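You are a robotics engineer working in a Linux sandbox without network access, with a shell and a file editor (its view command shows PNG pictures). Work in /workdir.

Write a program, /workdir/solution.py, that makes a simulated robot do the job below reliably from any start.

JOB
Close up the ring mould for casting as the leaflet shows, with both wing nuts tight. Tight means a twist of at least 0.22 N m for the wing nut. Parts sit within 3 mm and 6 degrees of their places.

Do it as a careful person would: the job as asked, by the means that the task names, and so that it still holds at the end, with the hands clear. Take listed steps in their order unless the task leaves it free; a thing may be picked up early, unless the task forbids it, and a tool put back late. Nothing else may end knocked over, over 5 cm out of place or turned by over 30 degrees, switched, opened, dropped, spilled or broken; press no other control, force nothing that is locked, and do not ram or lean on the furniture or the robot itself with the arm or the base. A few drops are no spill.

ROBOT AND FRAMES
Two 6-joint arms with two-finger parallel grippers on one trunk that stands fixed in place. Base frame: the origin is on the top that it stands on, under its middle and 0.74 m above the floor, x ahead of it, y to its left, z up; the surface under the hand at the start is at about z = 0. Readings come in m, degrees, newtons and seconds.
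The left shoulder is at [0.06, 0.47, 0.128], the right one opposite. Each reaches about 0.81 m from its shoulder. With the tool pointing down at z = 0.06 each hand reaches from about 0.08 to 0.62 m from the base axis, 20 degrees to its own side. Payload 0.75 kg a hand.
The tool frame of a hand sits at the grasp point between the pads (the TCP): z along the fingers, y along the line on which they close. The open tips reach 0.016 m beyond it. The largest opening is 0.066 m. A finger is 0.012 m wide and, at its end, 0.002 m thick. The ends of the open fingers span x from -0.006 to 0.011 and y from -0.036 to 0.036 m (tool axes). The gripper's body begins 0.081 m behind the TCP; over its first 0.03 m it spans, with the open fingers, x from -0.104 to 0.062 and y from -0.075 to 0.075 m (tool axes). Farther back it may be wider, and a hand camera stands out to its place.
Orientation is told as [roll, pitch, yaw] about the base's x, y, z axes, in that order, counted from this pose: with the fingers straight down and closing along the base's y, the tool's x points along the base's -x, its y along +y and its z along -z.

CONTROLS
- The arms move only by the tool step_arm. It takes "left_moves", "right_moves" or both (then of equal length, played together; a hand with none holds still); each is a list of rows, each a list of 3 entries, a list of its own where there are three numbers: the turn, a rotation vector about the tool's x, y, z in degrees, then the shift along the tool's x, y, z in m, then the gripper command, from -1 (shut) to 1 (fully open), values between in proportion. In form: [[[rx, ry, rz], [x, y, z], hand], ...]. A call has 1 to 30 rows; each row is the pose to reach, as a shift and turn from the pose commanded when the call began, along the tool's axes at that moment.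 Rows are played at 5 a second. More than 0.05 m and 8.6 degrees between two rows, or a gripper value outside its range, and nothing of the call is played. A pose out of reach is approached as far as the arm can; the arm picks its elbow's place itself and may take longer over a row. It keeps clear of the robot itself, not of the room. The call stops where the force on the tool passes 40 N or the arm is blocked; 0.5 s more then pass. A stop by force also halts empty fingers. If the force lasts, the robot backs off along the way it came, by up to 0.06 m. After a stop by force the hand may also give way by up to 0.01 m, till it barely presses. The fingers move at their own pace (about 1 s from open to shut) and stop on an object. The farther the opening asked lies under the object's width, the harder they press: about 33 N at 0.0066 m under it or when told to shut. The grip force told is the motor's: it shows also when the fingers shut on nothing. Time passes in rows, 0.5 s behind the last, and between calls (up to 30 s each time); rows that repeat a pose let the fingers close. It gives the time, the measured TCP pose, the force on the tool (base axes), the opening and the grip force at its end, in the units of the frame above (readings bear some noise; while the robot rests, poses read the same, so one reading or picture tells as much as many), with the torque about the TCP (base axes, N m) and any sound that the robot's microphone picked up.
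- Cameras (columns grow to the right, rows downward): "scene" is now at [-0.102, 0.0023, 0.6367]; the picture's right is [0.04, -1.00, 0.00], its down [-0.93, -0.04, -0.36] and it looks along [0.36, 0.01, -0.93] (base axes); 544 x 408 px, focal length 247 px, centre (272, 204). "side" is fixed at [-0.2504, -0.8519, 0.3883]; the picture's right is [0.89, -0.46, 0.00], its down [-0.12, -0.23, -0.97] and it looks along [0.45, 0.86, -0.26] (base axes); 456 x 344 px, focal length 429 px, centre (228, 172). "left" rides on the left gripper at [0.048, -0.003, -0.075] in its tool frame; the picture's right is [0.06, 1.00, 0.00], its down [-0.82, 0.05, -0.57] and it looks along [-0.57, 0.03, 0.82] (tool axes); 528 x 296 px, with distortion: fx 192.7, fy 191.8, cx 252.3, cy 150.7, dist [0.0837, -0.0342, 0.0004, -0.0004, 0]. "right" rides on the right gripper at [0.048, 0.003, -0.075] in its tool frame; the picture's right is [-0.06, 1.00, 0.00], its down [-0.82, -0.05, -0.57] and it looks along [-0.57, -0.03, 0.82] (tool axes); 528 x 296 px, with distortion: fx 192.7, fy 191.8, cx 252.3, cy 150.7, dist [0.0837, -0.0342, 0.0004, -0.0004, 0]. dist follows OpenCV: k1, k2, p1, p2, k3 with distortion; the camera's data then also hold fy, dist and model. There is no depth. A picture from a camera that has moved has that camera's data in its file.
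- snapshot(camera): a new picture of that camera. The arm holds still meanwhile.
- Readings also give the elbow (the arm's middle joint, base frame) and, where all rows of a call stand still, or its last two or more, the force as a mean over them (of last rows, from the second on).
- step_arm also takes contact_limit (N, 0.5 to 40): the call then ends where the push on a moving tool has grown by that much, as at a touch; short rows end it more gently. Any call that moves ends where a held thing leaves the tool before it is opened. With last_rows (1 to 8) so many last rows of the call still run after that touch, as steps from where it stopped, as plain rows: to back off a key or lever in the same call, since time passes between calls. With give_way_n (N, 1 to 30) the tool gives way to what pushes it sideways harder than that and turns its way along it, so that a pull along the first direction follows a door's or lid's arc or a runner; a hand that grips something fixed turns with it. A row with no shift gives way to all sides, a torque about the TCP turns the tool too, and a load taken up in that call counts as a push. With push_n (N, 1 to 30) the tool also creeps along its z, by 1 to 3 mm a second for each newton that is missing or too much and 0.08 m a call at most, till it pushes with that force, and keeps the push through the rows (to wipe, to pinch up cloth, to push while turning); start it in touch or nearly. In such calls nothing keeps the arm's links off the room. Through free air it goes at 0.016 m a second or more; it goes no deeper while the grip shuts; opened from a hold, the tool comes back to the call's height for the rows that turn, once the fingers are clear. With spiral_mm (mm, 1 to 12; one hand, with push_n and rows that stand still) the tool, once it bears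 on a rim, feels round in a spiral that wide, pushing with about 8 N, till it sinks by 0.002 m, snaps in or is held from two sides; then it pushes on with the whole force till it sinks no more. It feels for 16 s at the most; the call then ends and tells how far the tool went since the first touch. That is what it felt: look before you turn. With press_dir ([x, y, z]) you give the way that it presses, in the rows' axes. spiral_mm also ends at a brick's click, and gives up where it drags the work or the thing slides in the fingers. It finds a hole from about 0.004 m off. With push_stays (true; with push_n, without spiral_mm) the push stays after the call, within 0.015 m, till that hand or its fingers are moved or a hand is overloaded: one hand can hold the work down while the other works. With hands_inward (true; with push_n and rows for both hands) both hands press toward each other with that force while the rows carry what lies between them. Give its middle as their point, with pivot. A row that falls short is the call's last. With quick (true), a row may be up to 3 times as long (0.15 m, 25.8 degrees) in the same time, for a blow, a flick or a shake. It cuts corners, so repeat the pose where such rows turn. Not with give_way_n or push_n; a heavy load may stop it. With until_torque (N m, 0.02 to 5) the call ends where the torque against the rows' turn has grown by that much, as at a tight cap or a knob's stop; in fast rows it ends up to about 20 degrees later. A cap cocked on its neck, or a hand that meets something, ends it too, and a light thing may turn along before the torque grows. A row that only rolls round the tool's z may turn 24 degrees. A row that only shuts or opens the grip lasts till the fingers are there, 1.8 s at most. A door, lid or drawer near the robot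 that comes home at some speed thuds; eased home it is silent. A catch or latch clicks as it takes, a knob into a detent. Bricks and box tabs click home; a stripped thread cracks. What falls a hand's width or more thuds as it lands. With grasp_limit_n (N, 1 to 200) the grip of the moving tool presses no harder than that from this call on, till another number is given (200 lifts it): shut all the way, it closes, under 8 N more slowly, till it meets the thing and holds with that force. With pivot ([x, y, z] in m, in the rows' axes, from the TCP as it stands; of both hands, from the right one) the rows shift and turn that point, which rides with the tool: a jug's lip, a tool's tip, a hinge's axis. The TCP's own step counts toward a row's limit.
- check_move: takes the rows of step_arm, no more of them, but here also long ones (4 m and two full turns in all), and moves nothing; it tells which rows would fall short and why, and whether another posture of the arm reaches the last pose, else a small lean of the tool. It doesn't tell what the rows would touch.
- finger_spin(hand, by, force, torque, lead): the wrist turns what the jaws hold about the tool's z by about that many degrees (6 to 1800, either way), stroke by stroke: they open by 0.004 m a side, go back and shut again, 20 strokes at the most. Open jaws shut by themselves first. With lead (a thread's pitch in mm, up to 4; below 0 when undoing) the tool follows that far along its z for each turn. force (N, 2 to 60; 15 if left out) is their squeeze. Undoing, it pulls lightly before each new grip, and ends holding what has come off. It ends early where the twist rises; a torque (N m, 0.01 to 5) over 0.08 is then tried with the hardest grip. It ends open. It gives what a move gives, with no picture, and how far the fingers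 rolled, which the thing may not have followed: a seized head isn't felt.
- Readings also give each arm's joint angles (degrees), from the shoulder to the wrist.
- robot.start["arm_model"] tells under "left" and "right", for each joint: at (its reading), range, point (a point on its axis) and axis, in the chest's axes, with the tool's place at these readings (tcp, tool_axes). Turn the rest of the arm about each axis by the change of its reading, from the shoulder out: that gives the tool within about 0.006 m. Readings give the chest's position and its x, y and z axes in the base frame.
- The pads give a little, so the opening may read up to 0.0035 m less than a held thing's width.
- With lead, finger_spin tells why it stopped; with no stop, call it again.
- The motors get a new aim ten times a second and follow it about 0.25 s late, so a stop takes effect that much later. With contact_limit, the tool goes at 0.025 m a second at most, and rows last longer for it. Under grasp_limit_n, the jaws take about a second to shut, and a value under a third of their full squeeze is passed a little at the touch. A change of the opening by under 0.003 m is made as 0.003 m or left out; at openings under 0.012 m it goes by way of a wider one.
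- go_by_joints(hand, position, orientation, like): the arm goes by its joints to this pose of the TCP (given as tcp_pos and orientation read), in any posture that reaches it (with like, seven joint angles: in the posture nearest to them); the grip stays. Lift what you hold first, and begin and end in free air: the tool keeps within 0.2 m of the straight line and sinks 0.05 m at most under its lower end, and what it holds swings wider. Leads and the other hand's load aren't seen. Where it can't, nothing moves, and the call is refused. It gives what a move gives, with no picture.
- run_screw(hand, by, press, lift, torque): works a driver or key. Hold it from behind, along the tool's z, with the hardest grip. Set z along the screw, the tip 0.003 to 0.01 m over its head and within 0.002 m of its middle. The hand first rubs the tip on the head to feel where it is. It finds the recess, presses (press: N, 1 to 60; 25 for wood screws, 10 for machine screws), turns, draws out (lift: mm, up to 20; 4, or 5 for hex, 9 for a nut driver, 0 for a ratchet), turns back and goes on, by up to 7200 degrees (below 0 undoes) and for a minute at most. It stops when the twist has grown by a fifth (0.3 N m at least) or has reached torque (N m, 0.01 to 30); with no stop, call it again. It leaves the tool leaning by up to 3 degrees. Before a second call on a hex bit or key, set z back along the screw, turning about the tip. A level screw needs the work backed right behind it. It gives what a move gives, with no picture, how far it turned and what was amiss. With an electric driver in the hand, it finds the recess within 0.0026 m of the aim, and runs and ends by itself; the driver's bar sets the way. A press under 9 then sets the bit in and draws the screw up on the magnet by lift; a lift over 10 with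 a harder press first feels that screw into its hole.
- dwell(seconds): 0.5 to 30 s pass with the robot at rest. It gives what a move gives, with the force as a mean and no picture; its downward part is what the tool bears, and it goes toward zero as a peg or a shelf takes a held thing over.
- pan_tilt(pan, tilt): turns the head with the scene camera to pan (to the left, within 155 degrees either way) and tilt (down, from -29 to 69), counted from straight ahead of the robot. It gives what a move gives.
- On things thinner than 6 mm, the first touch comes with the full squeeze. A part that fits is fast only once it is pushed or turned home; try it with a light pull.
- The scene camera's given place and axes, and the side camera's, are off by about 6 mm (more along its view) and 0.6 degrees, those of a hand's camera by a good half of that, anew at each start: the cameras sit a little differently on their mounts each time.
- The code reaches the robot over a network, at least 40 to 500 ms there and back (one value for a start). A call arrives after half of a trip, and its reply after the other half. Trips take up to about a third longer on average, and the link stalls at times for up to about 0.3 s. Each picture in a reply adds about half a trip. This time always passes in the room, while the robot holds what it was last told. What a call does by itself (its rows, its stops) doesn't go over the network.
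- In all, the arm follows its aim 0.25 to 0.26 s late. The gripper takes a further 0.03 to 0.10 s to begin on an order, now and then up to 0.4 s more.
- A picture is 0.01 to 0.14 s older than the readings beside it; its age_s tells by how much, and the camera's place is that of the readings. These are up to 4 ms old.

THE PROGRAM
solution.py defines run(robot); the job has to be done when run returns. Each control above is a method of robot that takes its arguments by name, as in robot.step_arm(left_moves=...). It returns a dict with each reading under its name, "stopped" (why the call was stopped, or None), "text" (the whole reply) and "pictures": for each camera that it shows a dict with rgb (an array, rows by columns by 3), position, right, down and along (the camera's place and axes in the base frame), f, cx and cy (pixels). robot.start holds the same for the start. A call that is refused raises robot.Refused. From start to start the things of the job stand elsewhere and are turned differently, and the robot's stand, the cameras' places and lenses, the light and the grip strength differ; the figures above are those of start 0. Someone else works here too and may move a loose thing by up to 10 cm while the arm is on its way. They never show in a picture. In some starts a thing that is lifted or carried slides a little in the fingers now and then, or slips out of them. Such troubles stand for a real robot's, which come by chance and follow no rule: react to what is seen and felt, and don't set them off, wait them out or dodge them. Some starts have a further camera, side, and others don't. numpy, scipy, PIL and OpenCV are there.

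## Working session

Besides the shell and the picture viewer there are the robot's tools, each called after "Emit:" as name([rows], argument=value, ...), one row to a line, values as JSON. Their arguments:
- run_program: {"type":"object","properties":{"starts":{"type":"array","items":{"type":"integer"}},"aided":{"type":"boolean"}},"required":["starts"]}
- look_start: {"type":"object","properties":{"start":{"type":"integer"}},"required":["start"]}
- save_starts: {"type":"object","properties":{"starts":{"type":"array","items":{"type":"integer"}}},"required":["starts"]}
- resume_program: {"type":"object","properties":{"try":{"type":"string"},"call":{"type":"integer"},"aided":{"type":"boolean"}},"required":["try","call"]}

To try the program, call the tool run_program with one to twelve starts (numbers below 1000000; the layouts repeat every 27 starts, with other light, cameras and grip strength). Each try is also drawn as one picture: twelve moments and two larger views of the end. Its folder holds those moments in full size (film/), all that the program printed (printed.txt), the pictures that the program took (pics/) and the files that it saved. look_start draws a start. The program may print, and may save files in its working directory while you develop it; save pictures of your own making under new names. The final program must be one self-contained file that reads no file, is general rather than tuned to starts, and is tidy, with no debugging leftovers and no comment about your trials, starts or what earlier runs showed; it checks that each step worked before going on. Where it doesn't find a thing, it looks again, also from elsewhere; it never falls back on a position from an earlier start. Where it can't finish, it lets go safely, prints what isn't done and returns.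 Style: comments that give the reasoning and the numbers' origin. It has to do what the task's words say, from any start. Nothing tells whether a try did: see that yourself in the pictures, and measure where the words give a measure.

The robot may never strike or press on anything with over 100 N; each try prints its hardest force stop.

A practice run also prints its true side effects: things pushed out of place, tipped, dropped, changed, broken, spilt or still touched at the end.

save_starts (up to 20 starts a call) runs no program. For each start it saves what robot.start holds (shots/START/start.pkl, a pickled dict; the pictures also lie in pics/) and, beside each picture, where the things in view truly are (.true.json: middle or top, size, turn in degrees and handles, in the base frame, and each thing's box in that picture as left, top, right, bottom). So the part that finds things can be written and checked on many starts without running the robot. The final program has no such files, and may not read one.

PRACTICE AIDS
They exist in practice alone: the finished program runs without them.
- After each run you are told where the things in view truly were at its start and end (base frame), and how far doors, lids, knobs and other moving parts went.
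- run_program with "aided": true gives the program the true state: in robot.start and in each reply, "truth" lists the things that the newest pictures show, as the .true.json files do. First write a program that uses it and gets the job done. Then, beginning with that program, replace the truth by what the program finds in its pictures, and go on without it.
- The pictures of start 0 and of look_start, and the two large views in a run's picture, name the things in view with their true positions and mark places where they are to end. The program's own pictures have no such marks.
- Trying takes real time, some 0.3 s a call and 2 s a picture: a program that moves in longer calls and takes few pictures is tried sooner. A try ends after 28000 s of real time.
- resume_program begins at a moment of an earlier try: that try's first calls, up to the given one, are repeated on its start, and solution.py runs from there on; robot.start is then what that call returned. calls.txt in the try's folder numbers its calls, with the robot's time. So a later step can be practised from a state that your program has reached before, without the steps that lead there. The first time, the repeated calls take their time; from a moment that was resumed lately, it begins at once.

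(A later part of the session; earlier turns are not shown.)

```bash
cd /workdir && ls -la . src dev && wc -l src/* && cat src/00_head.py src/10_geometry.py src/20_parts.py
```

```text
.:
total 104
drwxr-xr-x  9 agent agent  4096 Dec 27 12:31 .
drwxr-xr-x 22 root  root   4096 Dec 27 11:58 ..
-rw-r--r--  1 agent agent   292 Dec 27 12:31 build.py
drwxr-xr-x  3 agent agent  4096 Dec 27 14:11 dev
-rw-r--r--  1 agent agent   876 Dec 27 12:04 lay.py
-rw-r--r--  1 agent agent   774 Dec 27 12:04 mont.py
drwxr-xr-x  2 agent agent  4096 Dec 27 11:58 pics
drwxr-xr-x 20 agent agent  4096 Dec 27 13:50 runs
drwxr-xr-x 29 agent agent  4096 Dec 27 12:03 shots
-rw-r--r--  1 agent agent 53891 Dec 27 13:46 solution.py
drwxr-xr-x  2 agent agent  4096 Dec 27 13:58 src
drwxr-xr-x  3 agent agent  4096 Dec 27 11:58 start0
drwxr-xr-x  2 agent agent  4096 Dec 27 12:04 v

dev:
total 108484
drwxr-xr-x 3 agent agent      4096 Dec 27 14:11 .
drwxr-xr-x 9 agent agent      4096 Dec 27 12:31 ..
drwxr-xr-x 2 agent agent      4096 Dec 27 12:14 __pycache__
-rw-r--r-- 1 agent agent       920 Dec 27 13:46 bench0.py
-rw-r--r-- 1 agent agent 110763884 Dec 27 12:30 cal4.pkl
-rw-r--r-- 1 agent agent     43300 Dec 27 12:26 cal6.pkl
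-rw-r--r-- 1 agent agent       487 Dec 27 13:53 ds.py
-rw-r--r-- 1 agent agent      1556 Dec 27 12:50 e0.py
-rw-r--r-- 1 agent agent      2075 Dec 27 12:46 e1.py
-rw-r--r-- 1 agent agent       936 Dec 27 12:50 e2.py
-rw-r--r-- 1 agent agent      1011 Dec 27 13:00 e3.py
-rw-r--r-- 1 agent agent      6359 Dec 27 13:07 e4.py
-rw-r--r-- 1 agent agent      5428 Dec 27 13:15 e4b.py
-rw-r--r-- 1 agent agent      3160 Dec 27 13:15 e5.py
-rw-r--r-- 1 agent agent      2248 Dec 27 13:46 e6.py
-rw-r--r-- 1 agent agent       600 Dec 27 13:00 f9.pkl
-rw-r--r-- 1 agent agent      1511 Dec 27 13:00 fg.py
-rw-r--r-- 1 agent agent      3634 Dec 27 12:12 fit4.pkl
-rw-r--r-- 1 agent agent      6028 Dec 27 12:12 geo.py
-rw-r--r-- 1 agent agent      1283 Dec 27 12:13 kin.py
-rw-r--r-- 1 agent agent     56008 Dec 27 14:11 lib.py
-rw-r--r-- 1 agent agent       948 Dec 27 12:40 rec.py
-rw-r--r-- 1 agent agent      1064 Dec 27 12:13 rig.py
-rw-r--r-- 1 agent agent       659 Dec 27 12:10 t1.py
-rw-r--r-- 1 agent agent      1051 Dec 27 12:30 t10.py
-rw-r--r-- 1 agent agent      3950 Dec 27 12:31 t11.py
-rw-r--r-- 1 agent agent       660 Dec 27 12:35 t12.py
-rw-r--r-- 1 agent agent       680 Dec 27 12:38 t13.py
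-rw-r--r-- 1 agent agent       525 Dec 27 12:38 t14.py
-rw-r--r-- 1 agent agent       345 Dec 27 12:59 t15.py
-rw-r--r-- 1 agent agent      2326 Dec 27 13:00 t16.py
-rw-r--r-- 1 agent agent       756 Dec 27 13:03 t17.py
-rw-r--r-- 1 agent agent       462 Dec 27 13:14 t18.py
-rw-r--r-- 1 agent agent      1252 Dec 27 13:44 t19.py
-rw-r--r-- 1 agent agent      2249 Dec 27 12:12 t2.py
-rw-r--r-- 1 agent agent       280 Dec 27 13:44 t20.py
-rw-r--r-- 1 agent agent      1074 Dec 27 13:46 t21.py
-rw-r--r-- 1 agent agent       175 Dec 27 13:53 t22.py
-rw-r--r-- 1 agent agent       807 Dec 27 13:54 t23.py
-rw-r--r-- 1 agent agent      1488 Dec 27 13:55 t24.py
-rw-r--r-- 1 agent agent      1594 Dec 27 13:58 t25.py
-rw-r--r-- 1 agent agent      1509 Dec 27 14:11 t26.py
-rw-r--r-- 1 agent agent      1318 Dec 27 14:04 t27.py
-rw-r--r-- 1 agent agent      1560 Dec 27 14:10 t28.py
-rw-r--r-- 1 agent agent       681 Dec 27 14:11 t29.py
-rw-r--r-- 1 agent agent      1691 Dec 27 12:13 t3.py
-rw-r--r-- 1 agent agent       608 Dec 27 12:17 t4.py
-rw-r--r-- 1 agent agent      1080 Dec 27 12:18 t5.py
-rw-r--r-- 1 agent agent      3158 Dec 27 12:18 t6.py
-rw-r--r-- 1 agent agent      1048 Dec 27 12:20 t7.py
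-rw-r--r-- 1 agent agent      2818 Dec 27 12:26 t8.py
-rw-r--r-- 1 agent agent      1545 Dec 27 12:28 t9.py
-rw-r--r-- 1 agent agent      1556 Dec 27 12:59 tools.py

src:
total 80
drwxr-xr-x 2 agent agent  4096 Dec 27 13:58 .
drwxr-xr-x 9 agent agent  4096 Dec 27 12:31 ..
-rw-r--r-- 1 agent agent   289 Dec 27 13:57 00_head.py
-rw-r--r-- 1 agent agent  8181 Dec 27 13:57 10_geometry.py
-rw-r--r-- 1 agent agent  8038 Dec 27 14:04 20_parts.py
-rw-r--r-- 1 agent agent 10841 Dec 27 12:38 30_view.py
-rw-r--r-- 1 agent agent  2829 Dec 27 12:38 40_chain.py
-rw-r--r-- 1 agent agent  2707 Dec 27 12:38 45_hand.py
-rw-r--r-- 1 agent agent  8993 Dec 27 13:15 50_arm.py
-rw-r--r-- 1 agent agent  5135 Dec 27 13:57 55_room.py
-rw-r--r-- 1 agent agent  8995 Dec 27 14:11 60_finding.py
   11 src/00_head.py
  213 src/10_geometry.py
  153 src/20_parts.py
  197 src/30_view.py
   51 src/40_chain.py
   50 src/45_hand.py
  172 src/50_arm.py
   97 src/55_room.py
  149 src/60_finding.py
 1093 total
"""Close up the ring mould."""

import itertools
from typing import NamedTuple

import cv2
import numpy as np
from numpy.linalg import norm
from scipy.linalg import block_diag
from scipy.ndimage import distance_transform_edt, gaussian_filter1d
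from scipy.spatial.transform import Rotation


# ---------------------------------------------------------------- rigid poses
# A pose is a 4 x 4 matrix. Lengths are in m; angles are in degrees unless they belong to a
# twist (rotation vector and shift, six numbers) or to a vector of joint angles.

MM = 1e-3
X, Y, Z = np.eye(3)
FINGERS_DOWN = np.diag([-1.0, 1.0, -1.0])  # the tool's axes at orientation [0, 0, 0]


def pose(place=(0, 0, 0), axes=None):
    out = np.eye(4)
    out[:3, 3] = place
    if axes is not None:
        out[:3, :3] = axes
    return out


def shift(x=0.0, y=0.0, z=0.0):
    return pose((x, y, z))


def turn(axis, degrees):
    return pose(axes=cv2.Rodrigues(np.asarray(axis, float) * np.radians(degrees))[0])


def inverse(frame):
    return pose(-frame[:3, :3].T @ frame[:3, 3], frame[:3, :3].T)


def from_twist(twist):
    return pose(twist[3:], cv2.Rodrigues(np.array(twist[:3], float))[0])


def to_twist(frame):
    return np.r_[Rotation.from_matrix(frame[:3, :3]).as_rotvec(), frame[:3, 3]]


def adjoint(frame):
    """The matrix that carries a twist from this frame's axes and origin to its parent's."""
    axes = frame[:3, :3]
    return np.block([[axes, np.zeros((3, 3))], [np.cross(frame[:3, 3], axes.T).T, axes]])


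def gap_between(start, end):
    """The turn and the shift that lead from one pose to another, in the base's axes."""
    return np.r_[Rotation.from_matrix(end[:3, :3] @ start[:3, :3].T).as_rotvec(), end[:3, 3] - start[:3, 3]]


def nudged(frame, twist):
    """The pose turned about its own origin and shifted, both in the base's axes."""
    return pose(frame[:3, 3] + twist[3:], from_twist(twist)[:3, :3] @ frame[:3, :3])


def carry(frame, points):
    return np.asarray(points, float) @ frame[:3, :3].T + frame[:3, 3]


def squared_up(axes):
    u, _, vt = np.linalg.svd(axes)
    return u @ vt


def hand_pose(place, yaw=0.0, pitch=0.0, roll=0.0):
    """A tool pose, leaning about its own y and x before it is yawed."""
    return pose(place, Rotation.from_euler("xyz", [roll, pitch, yaw], degrees=True).as_matrix() @ FINGERS_DOWN)


def heading(frame):
    return np.degrees(np.arctan2(frame[1, 0], frame[0, 0]))


def angle_between(a, b):
    return np.degrees(np.arctan2(norm(np.cross(a, b)), np.dot(a, b)))


def wrapped(degrees, period=360.0):
    return (degrees + period / 2) % period - period / 2


def lattice(*axes):
    return np.stack(np.meshgrid(*axes, indexing="ij"), -1).reshape(-1, len(axes))


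def around(reach, step):
    count = int(round(reach / step))
    return np.arange(-count, count + 1) * step


# ---------------------------------------------------------------- solids and their edges
# Every thing is a few boxes and cylinders. They tell which edges a camera can see, which pixels
# the thing covers and how far the hand is from it. An edge sample is a point and a direction.


def line(start, end, count, margin=0.08):
    start, end = np.asarray(start, float), np.asarray(end, float)
    along = np.linspace(margin, 1 - margin, count)[:, None]
    return np.c_[start + (end - start) * along, np.tile((end - start) / norm(end - start), (count, 1))]


def circle(x, y, z, radius, count=20):
    """Edge samples of a level circle, given in mm."""
    a = np.arange(count) * 2 * np.pi / count
    return np.c_[(x + radius * np.cos(a)) * MM, (y + radius * np.sin(a)) * MM, np.full(count, z * MM),
                 -np.sin(a), np.cos(a), np.zeros(count)]


def rectangle(x, y, z, length, width, step=4.0):
    """Edge samples of a level rectangle, given in mm."""
    corners = np.array([(x + a * length / 2, y + b * width / 2, z) for a, b in ((-1, -1), (1, -1), (1, 1), (-1, 1))])
    return np.vstack([line(a * MM, b * MM, max(3, int(norm(b - a) / step)))
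                      for a, b in zip(corners, np.roll(corners, -1, 0))])


def carry_edges(frame, edges):
    return np.c_[carry(frame, edges[:, :3]), edges[:, 3:] @ frame[:3, :3].T]


class Solid:
    """A box, or a cylinder along its z, by its middle's pose and its half sizes."""

    def __init__(self, frame, half, is_round):
        self.frame, self.half, self.is_round = frame, np.asarray(half, float), is_round

    def moved(self, frame):
        return Solid(frame @ self.frame, self.half, self.is_round)

    def local(self, points):
        return (points - self.frame[:3, 3]) @ self.frame[:3, :3]

    def distance(self, points):
        """Signed distance of points from the surface."""
        p = np.abs(self.local(points))
        if self.is_round:
            out = np.stack([np.hypot(p[..., 0], p[..., 1]) - self.half[0], p[..., 2] - self.half[2]], -1)
        else:
            out = p - self.half
        return norm(np.maximum(out, 0), axis=-1) + np.minimum(out.max(-1), 0)

    def hides(self, points, eye, grow=-0.25 * MM):
        """Whether the solid, grown a little, lies between the eye and each point."""
        start = self.local(eye)
        way = self.local(points) - start
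        way = np.where(np.abs(way) < 1e-9, 1e-9, way)
        half = self.half + grow
        low, high = (-half - start) / way, (half - start) / way
        enter, leave = np.minimum(low, high).max(1), np.maximum(low, high).min(1)
        if self.is_round:
            a, b = (way[:, :2] ** 2).sum(1), way[:, :2] @ start[:2]
            root = np.sqrt(np.maximum(b * b - a * (start[:2] @ start[:2] - half[0] ** 2), 0))
            enter, leave = np.maximum(enter, (-b - root) / a), np.minimum(leave, (-b + root) / a)
        return np.maximum(enter, 0) < np.minimum(leave, 1)

    def flanks(self, eye, count=6):
        """The upright edges: a box's four corners, or a cylinder's two outlines as the eye sees them."""
        if self.is_round:
            x, y, _ = self.local(eye)
            spread = np.arccos(min(1.0, self.half[0] / max(np.hypot(x, y), 1e-9)))
            feet = [self.half[0] * np.array([np.cos(a), np.sin(a)]) for a in np.arctan2(y, x) + [-spread, spread]]
        else:
            feet = lattice([-1, 1], [-1, 1]) * self.half[:2]
        return carry_edges(self.frame, np.vstack([line([*f, -self.half[2]], [*f, self.half[2]], count, 0.15)
                                                  for f in feet]))


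def block(x, y, length, width, bottom, top):
    """An upright box, given in mm."""
    return Solid(pose(np.array([x, y, (bottom + top) / 2]) * MM), np.array([length, width, top - bottom]) * MM / 2, False)


def rod(x, y, radius, bottom, top):
    """An upright cylinder, given in mm."""
    return Solid(pose(np.array([x, y, (bottom + top) / 2]) * MM), np.array([radius, radius, (top - bottom) / 2]) * MM, True)


def limb(start, end, radius):
    """A cylinder between two points, longer by its radius at either end."""
    way = (end - start) / norm(end - start)
    axes = Rotation.align_vectors([way], [Z])[0].as_matrix()
    return Solid(pose((start + end) / 2, axes), [radius, radius, norm(end - start) / 2 + radius], True)


def skin(solids, step):
    """Points spread over the solids' surfaces."""
    clouds = []
    for solid in solids:
        points = lattice(*[np.linspace(-1, 1, int(2 * half / step) + 2) for half in solid.half])
        points = points[np.abs(points).max(1) == 1]
        if solid.is_round:
            points[:, :2] *= (np.abs(points[:, :2]).max(1) / np.maximum(np.hypot(*points[:, :2].T), 1e-9))[:, None]
        clouds.append(carry(solid.frame, points * solid.half))
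    return np.vstack(clouds)


class Shape:
    """Solids, the sharp edges on them, and those solids whose flanks show as edges too."""

    def __init__(self, solids, edges, flanked=()):
        self.solids, self.edges, self.flanked = list(solids), np.vstack(edges), list(flanked)

    def moved(self, frame):
        return Shape([s.moved(frame) for s in self.solids], [carry_edges(frame, self.edges)],
                     [s.moved(frame) for s in self.flanked])

    def __add__(self, other):
        return Shape(self.solids + other.solids, [self.edges, other.edges], self.flanked + other.flanked)

    def seen_from(self, eye):
        edges = np.vstack([self.edges] + [s.flanks(eye) for s in self.flanked])
        for solid in self.solids:
            edges = edges[~solid.hides(edges[:, :3], eye)]
        return edges


# ---------------------------------------------------------------- the parts
# Sizes in mm, measured from close pictures. A part's frame lies in the middle of its foot, z up.
# The mould's frame lies in the middle of the lower half's top face, y along its length.

MOULD_TOP = 24 * MM  # above the table
DOWEL_HOLES = [(37, 79), (-37, -79)]
POCKETS = [(x, y) for y in (35, -35) for x in (28, -28)]
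STUDS = [(0, 79), (0, -79)]

LOWER_HALF = Shape(
    [block(0, 0, 106, 192, -24, -3), block(0, 0, 30, 250, -24, -12)] + [rod(x, y, 4, 0, 24.5) for x, y in STUDS],
    [rectangle(0, 0, 0, 106, 192, 5)] + [circle(x, y, 0, 4.9, 16) for x, y in DOWEL_HOLES]
    + [rectangle(x, y, -2.7, 16.5, 38.4) for x, y in POCKETS])

PAD = shift(2 * MM, 0, 13.5 * MM)  # the spot on the finger tips that grips, in the tool's frame


class Grip(NamedTuple):
    tool: np.ndarray  # in the part's frame
    width: float
    cost: float


def grips(height, width, leans, spin=0, cost=0.0):
    """Grips across the part at this height (mm), the hand leaning about the line on which it closes."""
    return [Grip(hand_pose((0, 0, height * MM), spin, lean) @ inverse(PAD), width * MM, cost + abs(lean) / 15)
            for lean in leans]


class Rest:
    """A way in which a thing lies on the table, and how it then looks.

    Flanks of metal mirror the mat; only what faces up shows its own colour. So `face` holds points
    on the thing as seen from above, and `surround` points just beside it and in its bore.
    """

    def __init__(self, shape, frame, period, bore):
        self.frame = frame
        solids = [solid.moved(frame) for solid in shape.solids]
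        self.size = 2 * np.abs(skin(solids, 0.01)[:, :2]).max()
        cell = max(0.5 * MM, self.size / 90)
        points = skin(solids, 0.6 * cell)
        middle = int(self.size / 2 / cell) + 12
        tops = np.zeros((2 * middle + 1,) * 2)
        np.maximum.at(tops, tuple((np.round(points[:, :2] / cell).astype(int) + middle).T), points[:, 2] + 1e-6)
        spots = lattice(*[(np.arange(len(tops)) - middle) * cell] * 2)
        covered = (tops > 0) & (norm(spots, axis=1) >= bore * MM).reshape(tops.shape)
        outside, nearest = distance_transform_edt(~covered, return_indices=True)
        spots = np.c_[spots, tops[tuple(nearest)].ravel()]
        low = spots[:, 2] < 0.07  # what is higher may be seen against the wall
        draw = np.random.default_rng(0).permutation
        self.face = draw(spots[low & (distance_transform_edt(covered).ravel() > 2.2)])[:90]
        self.surround = draw(spots[low & ((outside > 2.5) & (outside < 7)).ravel()])[:90]
        self.step = min(4 * cell, 0.01)  # of the search
        self.yaws = np.arange(0, period, 12 if self.size < 0.1 else 6) if period else [0]


def tipped(axis, middle, height):
    """The pose of a part that has fallen over about this axis, by its middle's height before and after (mm)."""
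    return shift(z=height * MM) @ turn(axis, 90) @ shift(z=-middle * MM)


class Kind:
    """A sort of thing: its shape and looks, the turns that leave it as it was, and the ways to grip it."""

    def __init__(self, name, count, tone, shape, height, period, two_ended=False, bore=0, fallen=(), ways=()):
        self.name, self.count, self.tone, self.shape, self.height = name, count, tone, shape, height * MM
        self.is_round = period == 0
        step = max(solid.half.max() for solid in shape.solids) / 4
        self.skin = skin(shape.solids, step)
        self.pith = skin([Solid(s.frame, np.maximum(s.half - 3 * MM, 0.5 * MM), s.is_round) for s in shape.solids], step)
        self.spins = np.array([turn(Z, angle) for angle in range(0, 360, period or 15)])
        self.likes = np.vstack([self.spins, shift(z=self.height) @ turn(X, 180) @ self.spins]) if two_ended else self.spins
        self.rests = [Rest(shape, np.eye(4), period, bore)]
        self.rests += [Rest(shape, frame, 180 if two_ended else 360, 0) for frame in fallen]
        self.grips = sorted(ways, key=lambda grip: grip.cost)


LEANS = (0, -15, 15, -25, 25, -33, 33, -40, 40, -48, 48, -55, 55)
PIN = Kind("dowel pin", 2, "light",
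           Shape([rod(0, 0, 5, 0.5, 31.5)], [circle(0, 0, z, 3.5, 12) for z in (0, 32)], [rod(0, 0, 5, 2, 30)]),
           32, 0, two_ended=True, fallen=[tipped(Y, 16, 5)], ways=grips(18, 10, LEANS))
CORE = Kind("slot core", 4, "warm",
            Shape([block(0, 0, 15, 37, 0.5, 28.5)], [rectangle(0, 0, z, 13.3, 35.2, 3) for z in (0, 29)],
                  [block(0, 0, 16, 38, 2, 27)]),
            29, 180, two_ended=True, fallen=[tipped(Y, 14.5, 8), tipped(X, 14.5, 19)],
            ways=grips(18, 16, LEANS, 90) + grips(18, 38, LEANS, 0, 1.5))
UPPER_HALF = Kind("upper half", 1, "light", Shape(
    [block(0, 0, 106, 192, 0, 13), rod(0, 0, 18, 0, 34)],
    [rectangle(0, 0, 13, 106, 192, 5), circle(0, 0, 34, 18), circle(0, 0, 34, 8.4)]
    + [circle(x, y, 13, 5.25, 12) for x, y in DOWEL_HOLES] + [circle(x, y, 13, 4.5, 12) for x, y in STUDS]
    + [rectangle(x, y, 13, 16.8, 38.8) for x, y in POCKETS]),
    34, 180, ways=[grip for spin in (90, 0, 45, 135) for grip in grips(19, 36, [0], spin, abs(spin - 90) / 90)])
BUSH = Kind("pouring bush", 1, "dark",
            Shape([rod(0, 0, 16, 13, 40), rod(0, 0, 8, 0, 13)],
                  [circle(0, 0, 40, 16, 24), circle(0, 0, 40, 13.3, 24), circle(0, 0, 13, 16, 24), circle(0, 0, 0, 8, 12)],
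                  [rod(0, 0, 16, 14, 40), rod(0, 0, 8, 0, 12)]),
            40, 0, fallen=[tipped(Y, 20, 16)], ways=grips(26, 32, LEANS))
WASHER = Kind("washer", 2, "dark",
              Shape([rod(0, 0, 12, 0, 5)], [circle(0, 0, z, r, n) for z in (0, 5) for r, n in ((12.1, 24), (4.5, 12))]),
              5, 0, two_ended=True, bore=5, ways=grips(3, 24, LEANS))
# Each wing is a round lobe on a web; the upper rim of the lobe shines.
WINGS = [shift(side * 14.2 * MM, 0, 14.7 * MM) @ turn(X, 90) for side in (1, -1)]
NUT = Kind("wing nut", 2, "light",
           Shape([rod(0, 0, 8, 0, 11), block(0, 0, 26, 3.8, 5, 11)] + [rod(0, 0, 6.3, -1.9, 1.9).moved(w) for w in WINGS],
                 [circle(0, 0, 11, 7.5), circle(0, 0, 11, 3.9, 12)]
                 + [carry_edges(w, circle(0, 0, z, 6.3, 24)[3:10]) for w in WINGS for z in (-1.9, 1.9)]),
           21, 180, bore=3.5, ways=grips(5, 17, [0]))

# What has to stay where it is. The leaflet leans back on its stand.
HOLDER = Kind("dowel holder", 1, "warm", Shape([block(0, 0, 50, 170, 0, 16)], [rectangle(0, 0, 16, 50, 170)]), 16, 180)
INGOT = Kind("ingot", 2, "light", Shape([block(0, 0, 46, 176, 0, 32)], [rectangle(0, 0, 32, 38, 166)]), 32, 180)
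SHEET = shift(-0.072) @ turn(Y, -62) @ shift(0.149)
LEAFLET = Kind("leaflet", 1, "light",
               Shape([block(0, 0, 298, 420, -6, 0).moved(SHEET)], [carry_edges(SHEET, rectangle(0, 0, 0, 298, 420, 12))]),
               265, 360)
LEAFLET.rests[0].yaws = around(45, 3)  # it faces the robot


PARTS = [UPPER_HALF, CORE, BUSH, NUT, WASHER, PIN]  # the large ones first
OTHERS = [LEAFLET, HOLDER, INGOT]


class Thing:
    """Something that has been seen: its pose, which of its kind's rests that is, and how sure (0 to 1) it is."""

    def __init__(self, kind, frame, rest=None, mark=1.0):
        self.kind, self.frame, self.rest, self.mark = kind, frame, rest or kind.rests[0], mark

    @property
    def solids(self):
        return [solid.moved(self.frame) for solid in self.kind.shape.solids]

    @property
    def middle(self):
        return carry(self.frame, Z * self.kind.height / 2)

    @property
    def spot(self):
        """The frame on the table in which it has its rest."""
        return self.frame @ inverse(self.rest.frame)

    def overlaps(self, other):
        if norm(self.middle - other.middle) > (self.rest.size + other.rest.size) * 0.7:
            return False
        return any(solid.distance(carry(a.frame, a.kind.pith)).min() < 0
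                   for a, b in ((self, other), (other, self)) for solid in b.solids)


def solids_of(things):
    return [solid for thing in things for solid in thing.solids]
```

```bash
cd /workdir && cat src/30_view.py src/40_chain.py src/45_hand.py
```

```text
# ---------------------------------------------------------------- pictures

TWIST_STEPS = [from_twist(row * 1e-5) for row in np.eye(6)]  # for numerical derivatives


class View:
    """A picture with its lens and the camera's pose (x right, y down, z along the view)."""

    def __init__(self, picture):
        self.rgb = picture["rgb"].astype(np.float32)
        self.height, self.width = self.rgb.shape[:2]
        self.camera = pose(picture["position"], squared_up(np.c_[picture["right"], picture["down"], picture["along"]]))
        self.focal = np.array([picture["f"], picture.get("fy", picture["f"])])
        self.centre = np.array([picture["cx"], picture["cy"]])
        self.bend = np.array(picture.get("dist", np.zeros(5)), float)
        self.blind = np.zeros((self.height, self.width), np.float32)  # 1 where the robot is in the way
        self._evidence = {}

    def project(self, points):
        """Pixels of points in the camera's frame."""
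        depth = np.maximum(points[..., 2], 1e-3)
        x, y = points[..., 0] / depth, points[..., 1] / depth
        r2 = np.minimum(x * x + y * y, 2.6)  # beyond the picture's corners the polynomial folds back
        k1, k2, p1, p2, _ = self.bend
        scale = 1 + k1 * r2 + k2 * r2 * r2
        return np.stack([x * scale + 2 * p1 * x * y + p2 * (r2 + 2 * x * x),
                         y * scale + 2 * p2 * x * y + p1 * (r2 + 2 * y * y)], -1) * self.focal + self.centre

    def pixels(self, points):
        """Pixels of points in the base frame."""
        return self.project(carry(inverse(self.camera), points))

    def on_level(self, pixels, height):
        """Where the rays of these pixels meet a level plane."""
        pixels = np.asarray(pixels, float).reshape(-1, 2)
        rays = np.c_[(pixels - self.centre) / self.focal, np.ones(len(pixels))]
        for _ in range(10):
            rays[:, :2] += (pixels - self.project(rays)) / self.focal
        rays = rays @ self.camera[:3, :3].T
        return self.camera[:3, 3] + rays * ((height - self.camera[2, 3]) / rays[:, 2])[:, None]

    def sample(self, pixels, image=None):
        """Interpolated values at an array (rows, columns, 2) of pixels."""
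        return cv2.remap(self.rgb if image is None else image, pixels.astype(np.float32), None, cv2.INTER_LINEAR,
                         borderMode=cv2.BORDER_REPLICATE)

    def shows(self, pixels):
        """Whether the pixels lie in the picture and off the robot."""
        u, v = np.round(np.clip(pixels, -1e4, 1e4)).astype(int).T
        inside = (u > 2) & (u < self.width - 3) & (v > 2) & (v < self.height - 3)
        return (inside & (self.blind[np.clip(v, 0, self.height - 1), np.clip(u, 0, self.width - 1)] < 0.5)).T

    def evidence(self, spread):
        """For eight directions, how clearly (0 to 1) such an edge passes within `spread` pixels."""
        if spread not in self._evidence:
            smooth = cv2.GaussianBlur(self.rgb, (0, 0), 0.8)
            gx, gy = cv2.Sobel(smooth, -1, 1, 0) / 8, cv2.Sobel(smooth, -1, 0, 1) / 8
            xx, xy, yy = (gx * gx).sum(2), (gx * gy).sum(2), (gy * gy).sum(2)
            maps = []
            for a in np.arange(8) * np.pi / 8:
                c, s = np.cos(a), np.sin(a)
                across = np.sqrt(np.maximum(c * c * xx + 2 * c * s * xy + s * s * yy, 0))
                along = np.sqrt(np.maximum(s * s * xx - 2 * c * s * xy + c * c * yy, 0))
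                # The grain gives about 1.5 grey levels a pixel; a faint true edge about 6.
                slope = np.maximum(across - 1.5 * along - 1.5, 0)
                strength = (slope / (slope + 6)).astype(np.float32)
                if spread:
                    disc = cv2.getStructuringElement(cv2.MORPH_ELLIPSE, (2 * spread + 1,) * 2)
                    strength = cv2.GaussianBlur(cv2.dilate(strength, disc), (0, 0), spread / 2)
                maps.append(strength)
            self._evidence[spread] = np.array(maps)
        return self._evidence[spread]

    def rate(self, frames, edges, spread=0, par=0.3):
        """How well the edges fit the picture at each of these poses in the camera's frame.

        Hidden samples count as `par`, which is taken off, so that they are neither gain nor loss.
        """
        marks = []
        for chunk in np.array_split(np.asarray(frames), 1 + len(frames) * len(edges) // 300000):
            turned = chunk[:, :3, :3].transpose(0, 2, 1)
            points, ways = edges[:, :3] @ turned + chunk[:, None, :3, 3], edges[:, 3:] @ turned
            pixels = self.project(points)
            flat = ways[..., :2] * points[..., 2:] - points[..., :2] * ways[..., 2:]
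            direction = np.round(np.arctan2(flat[..., 0], -flat[..., 1]) * 8 / np.pi).astype(int) % 8
            u = np.clip(np.round(pixels[..., 0]), 0, self.width - 1).astype(int)
            v = np.clip(np.round(pixels[..., 1]), 0, self.height - 1).astype(int)
            shown = self.shows(pixels) & (points[..., 2] > 0.02)
            marks.append(((self.evidence(spread)[direction, v, u] - par) * shown).mean(1))
        return np.concatenate(marks)

    def trace(self, frame, edges, reach):
        """Looks across each edge sample, up to `reach` pixels, for the nearest clear step in colour.

        Returns the samples' points that found one, the steps' pixels and the directions across.
        """
        points = carry(frame, edges[:, :3])
        pixels = self.project(points)
        shown = self.shows(pixels) & (points[:, 2] > 0.02)
        edges, pixels = edges[shown], pixels[shown]
        if not len(edges):
            return np.zeros((0, 3)), np.zeros((0, 2)), np.zeros((0, 2))
        along = self.project(carry(frame, edges[:, :3] + 1e-4 * edges[:, 3:])) - pixels
        along /= norm(along, axis=1)[:, None] + 1e-12
        across = np.c_[along[:, 1], -along[:, 0]]
        steps = np.arange(-reach - 2, reach + 2.01, 0.5)
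        path = pixels[:, None] + steps[None, :, None] * across[:, None]
        profile = sum(self.sample(path + k * along[:, None]) for k in (-1, 0, 1)) / 3
        slope = 2 * norm(gaussian_filter1d(profile, 1.4, axis=1, order=1, mode="nearest"), axis=2)
        middle = slope[:, 1:-1]
        is_peak = (middle >= slope[:, :-2]) & (middle > slope[:, 2:]) & (np.abs(steps[1:-1]) <= reach)
        merit = is_peak * np.sqrt(middle) * np.exp(-0.5 * (steps[1:-1] / reach) ** 2)
        rows, best = np.arange(len(edges)), merit.argmax(1) + 1
        before, top, after = slope[rows, best - 1], slope[rows, best], slope[rows, best + 1]
        offset = steps[best] + 0.25 * (before - after) / np.minimum(before - 2 * top + after, -1e-6)
        found = (merit.max(1) > 0) & (top > 4)
        return edges[found, :3], (pixels + offset[:, None] * across)[found], across[found]


def leeway(tilt, spin, side, lift):
    """Covariance of a twist that may be off so far: about x and y, about z (degrees), along x and y, along z (mm)."""
    return np.diag(np.r_[np.radians([tilt, tilt, spin]), np.array([side, side, lift]) * MM] ** 2)


def refine(sights, start, prior, covariance, reaches=(4, 3, 2, 2)):
    """Fits a pose to the edges in one or more pictures, holding it near `prior` as firmly as `covariance` says.

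    Each sight is (view, camera's pose, edge samples), the camera in the same frame as the pose.
    Returns the pose, the information that the pictures gave on it and the share of samples that agree.
    """
    frame, stiffness = start, np.linalg.inv(covariance)
    for reach in reaches:
        traced = [(view, inverse(camera), *view.trace(inverse(camera) @ frame, edges, reach))
                  for view, camera, edges in sights]

        def misses(trial):
            return np.concatenate([((view.project(carry(back @ trial, points)) - pixels) * across).sum(1)
                                   for view, back, points, pixels, across in traced])

        for _ in range(3):
            miss = misses(frame)
            slopes = np.stack([(misses(frame @ step) - miss) / 1e-5 for step in TWIST_STEPS], 1)
            # A true edge lies within about half a pixel; Cauchy weights drop the others.
            weight = 4 / (1 + (miss / max(reach / 4, 0.4)) ** 2)
            information = slopes.T @ (slopes * weight[:, None])
            pull = slopes.T @ (weight * miss) + stiffness @ to_twist(inverse(prior) @ frame)
            frame = frame @ from_twist(-np.linalg.solve(information + stiffness, pull))
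    shown = sum(view.shows(view.project(carry(inverse(camera) @ frame, edges[:, :3]))).sum()
                for view, camera, edges in sights)
    return frame, information, (np.abs(misses(frame)) < 0.7).sum() / max(shown, 12)


class Fit(NamedTuple):
    frame: np.ndarray
    information: np.ndarray
    share: float  # of the edge samples in view that lie on an edge of the picture
    mark: float  # see View.rate


def locate(view, camera, shape, prior, covariance, trials, spread=2, keep=3, hiders=()):
    """Finds a shape's pose in one picture: rates the trial poses, refines the best few and takes the best.

    `hiders` are other solids that may stand in the way, in the same frame as camera and poses.
    """
    def edges_at(frame):
        edges = shape.seen_from(carry(inverse(frame), camera[:3, 3]))
        for solid in hiders:
            edges = edges[~solid.hides(carry(frame, edges[:, :3]), camera[:3, 3], 1.5 * MM)]
        return edges

    trials, back, fits = np.asarray(trials), inverse(camera), []
    probes = edges_at(prior)
    if len(probes) < 6:
        return Fit(prior, np.zeros((6, 6)), 0.0, -1.0)
    marks = view.rate(back @ trials, probes, spread)
    for _ in range(min(keep, len(trials))):
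        best = trials[marks.argmax()]
        # The next trial has to differ from this one by some pixels.
        pixels = view.project(probes[::5, :3] @ (back @ trials)[:, :3, :3].transpose(0, 2, 1) + (back @ trials)[:, None, :3, 3])
        marks[norm(pixels - pixels[marks.argmax()], axis=2).mean(1) < 2 * spread] = -9
        edges = edges_at(best)
        if len(edges) >= 6:
            frame, information, share = refine([(view, camera, edges)], best, prior, covariance,
                                               (2 * spread, spread + 1, 2, 2))
            fits.append(Fit(frame, information, share, view.rate([back @ frame], edges)[0]))
    return max(fits, key=lambda fit: fit.mark, default=Fit(prior, np.zeros((6, 6)), 0.0, -1.0))


def trials_near(frame, covariance, count):
    """Poses drawn round this one, as far off as the covariance of its twist allows."""
    twists = np.random.default_rng(0).multivariate_normal(np.zeros(6), covariance, count, method="eigh")
    steps = np.tile(np.eye(4), (count, 1, 1))
    steps[:, :3, :3], steps[:, :3, 3] = Rotation.from_rotvec(twists[:, :3]).as_matrix(), twists[:, 3:]
    steps[0] = np.eye(4)
    return frame @ steps


# ---------------------------------------------------------------- the arm's build


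class Chain:
    """Six joints: azimuth, upper arm and elbow in one upright plane, then a wrist whose three axes meet.

    The angles are counted from the arm stretched out along x; the elbow is up and the wrist bends down.
    """

    AXES = np.array([Z, Y, Y, X, Y, X])
    TOOL = turn(Y, 90)  # from the last link, which points along its x, to the tool, which points along its z

    def __init__(self, model, chest):
        real = [0, 1, 3, 4, 5, 6]  # the model's third joint doesn't turn
        points = np.array(model["point"])[real] + chest
        tool = pose(np.add(model["tcp"], chest), squared_up(np.transpose(model["tool_axes"])))
        self.shoulder = points[1]
        self.upper, self.fore, self.hand = norm(np.diff([*points[[1, 2, 4]], tool[:3, 3]], axis=0), axis=1)
        angles = self.solve(tool)
        axes = [link[:3, :3] @ axis for link, axis in zip(self.links(angles), self.AXES)]
        sense = np.sign((axes * np.array(model["axis"])[real]).sum(1))
        travel = np.radians(np.array(model["range"])[real] - np.array(model["at"])[real, None])
        self.low, self.high = np.sort(angles[:, None] + sense[:, None] * travel, axis=1).T
        self.low[[2, 4]] = np.radians(12)  # a straight elbow or wrist can't steer the tool

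    def links(self, angles):
        """The frames of the six links, each at its joint, and of the tool."""
        frames = [pose(self.shoulder)]
        for axis, angle, length in zip(self.AXES, angles, (0, 0, self.upper, self.fore, 0, 0)):
            frames.append(frames[-1] @ from_twist(np.r_[axis * angle, length, 0, 0]))
        return frames[1:] + [frames[-1] @ shift(self.hand) @ self.TOOL]

    def tool(self, angles):
        return self.links(angles)[-1]

    def solve(self, tools):
        """The joint angles for a tool pose, or for an array of them; out of reach, the elbow is straight."""
        x, y, z = (tools[..., :3, 3] - self.hand * tools[..., :3, 2] - self.shoulder).T
        span = np.sqrt(x * x + y * y + z * z)
        azimuth = np.arctan2(y, x)
        elbow = np.arccos(np.clip((span ** 2 - self.upper ** 2 - self.fore ** 2) / (2 * self.upper * self.fore), -1, 1))
        upper = -np.arcsin(z / span) - np.arctan2(self.fore * np.sin(elbow), self.upper + self.fore * np.cos(elbow))
        forearm = Rotation.from_euler("ZY", np.stack([azimuth, upper + elbow], -1))
        wrist = forearm.inv() * Rotation.from_matrix(tools[..., :3, :3] @ self.TOOL[:3, :3].T)
        return np.concatenate([np.stack([azimuth, upper, elbow], -1), wrist.as_euler("XYX")], -1)

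    def room(self, angles):
        """How many degrees the joint nearest to its limit has left."""
        return np.degrees(np.minimum(angles - self.low, self.high - angles).min(-1))


# ---------------------------------------------------------------- the hand and its camera

WIDEST = 66 * MM
# From the tool to its camera, as the data sheet gives it: place, the picture's right, and its view.
MOUNTS = {"left": from_twist([-0.49015, -0.46196, 1.45945, 0.048, -0.00288, -0.0751]),
          "right": from_twist([-0.46916, -0.49799, 1.57445, 0.048, 0.00288, -0.0751])}
MOUNT_LEEWAY = leeway(0.25, 0.25, 2, 5)  # the cameras sit so far off, most of it along the view

# Corners of the finger at +y in the tool's frame (mm, y counted from half the opening), triangulated
# from the hand's pictures: its inner face from root to tip, then its back from tip to root.
FINGER = np.array([[-26.3, 6.8, -53.3], [-1.7, 0.1, 16.0], [5.8, 0.1, 16.0], [8.0, 1.1, 17.3], [20.2, 27.2, -43.4]])
KNUCKLE = np.array([[8.4, 6.5, -41.9], [19.4, 8.05, -53.7]])
TIP = 16 * MM  # how far the finger tips reach beyond the TCP
PAD_X = 2 * MM  # the middle of the tips' width


def both_fingers(points, opening):
    return [(points * MM + Y * opening / 2) * [1, side, 1] for side in (1, -1)]


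def finger_edges(opening):
    edges = []
    for (root, near, far, tip, back), knuckle in zip(both_fingers(FINGER, opening), both_fingers(KNUCKLE, opening)):
        edges += [line(far, near, 4, 0.25), line(near, root, 30, 0.04), line(tip, tip + 0.9 * (back - tip), 24, 0.04),
                  line(*knuckle, 8, 0.1)]
    return np.vstack(edges)


def finger_mask(view, mount, opening):
    """The pixels of a hand's picture that its own fingers cover."""
    mask = np.zeros((view.height, view.width), np.uint8)
    for corners, side in zip(both_fingers(FINGER, opening), (1, -1)):
        outline = view.project(carry(inverse(mount), corners))
        far = outline[-1] + (600 * side, -40)  # the finger's carriage fills the picture's lower corner
        cv2.fillPoly(mask, [np.round([*outline, far, (far[0], 900), (outline[0, 0], 900)]).astype(np.int32)], 1)
    return cv2.dilate(mask, np.ones((5, 5))).astype(np.float32)


def fit_mount(view, side):
    """Where the camera truly sits, from its picture of the wide open fingers: pose, covariance and the fit's share."""
    edges, mount = finger_edges(WIDEST), MOUNTS[side]
    # The tool is fitted in the frame of the camera, so that the camera's leeway has to be carried over.
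    across = adjoint(mount)
    covariance = across @ MOUNT_LEEWAY @ across.T
    trials = trials_near(inverse(mount), 2.5 * covariance, 3000)
    fit = locate(view, np.eye(4), Shape([], [edges]), inverse(mount), covariance, trials)
    back = adjoint(fit.frame)
    return inverse(fit.frame), back @ np.linalg.inv(fit.information / 4 + np.linalg.inv(covariance)) @ back.T, fit.share
```

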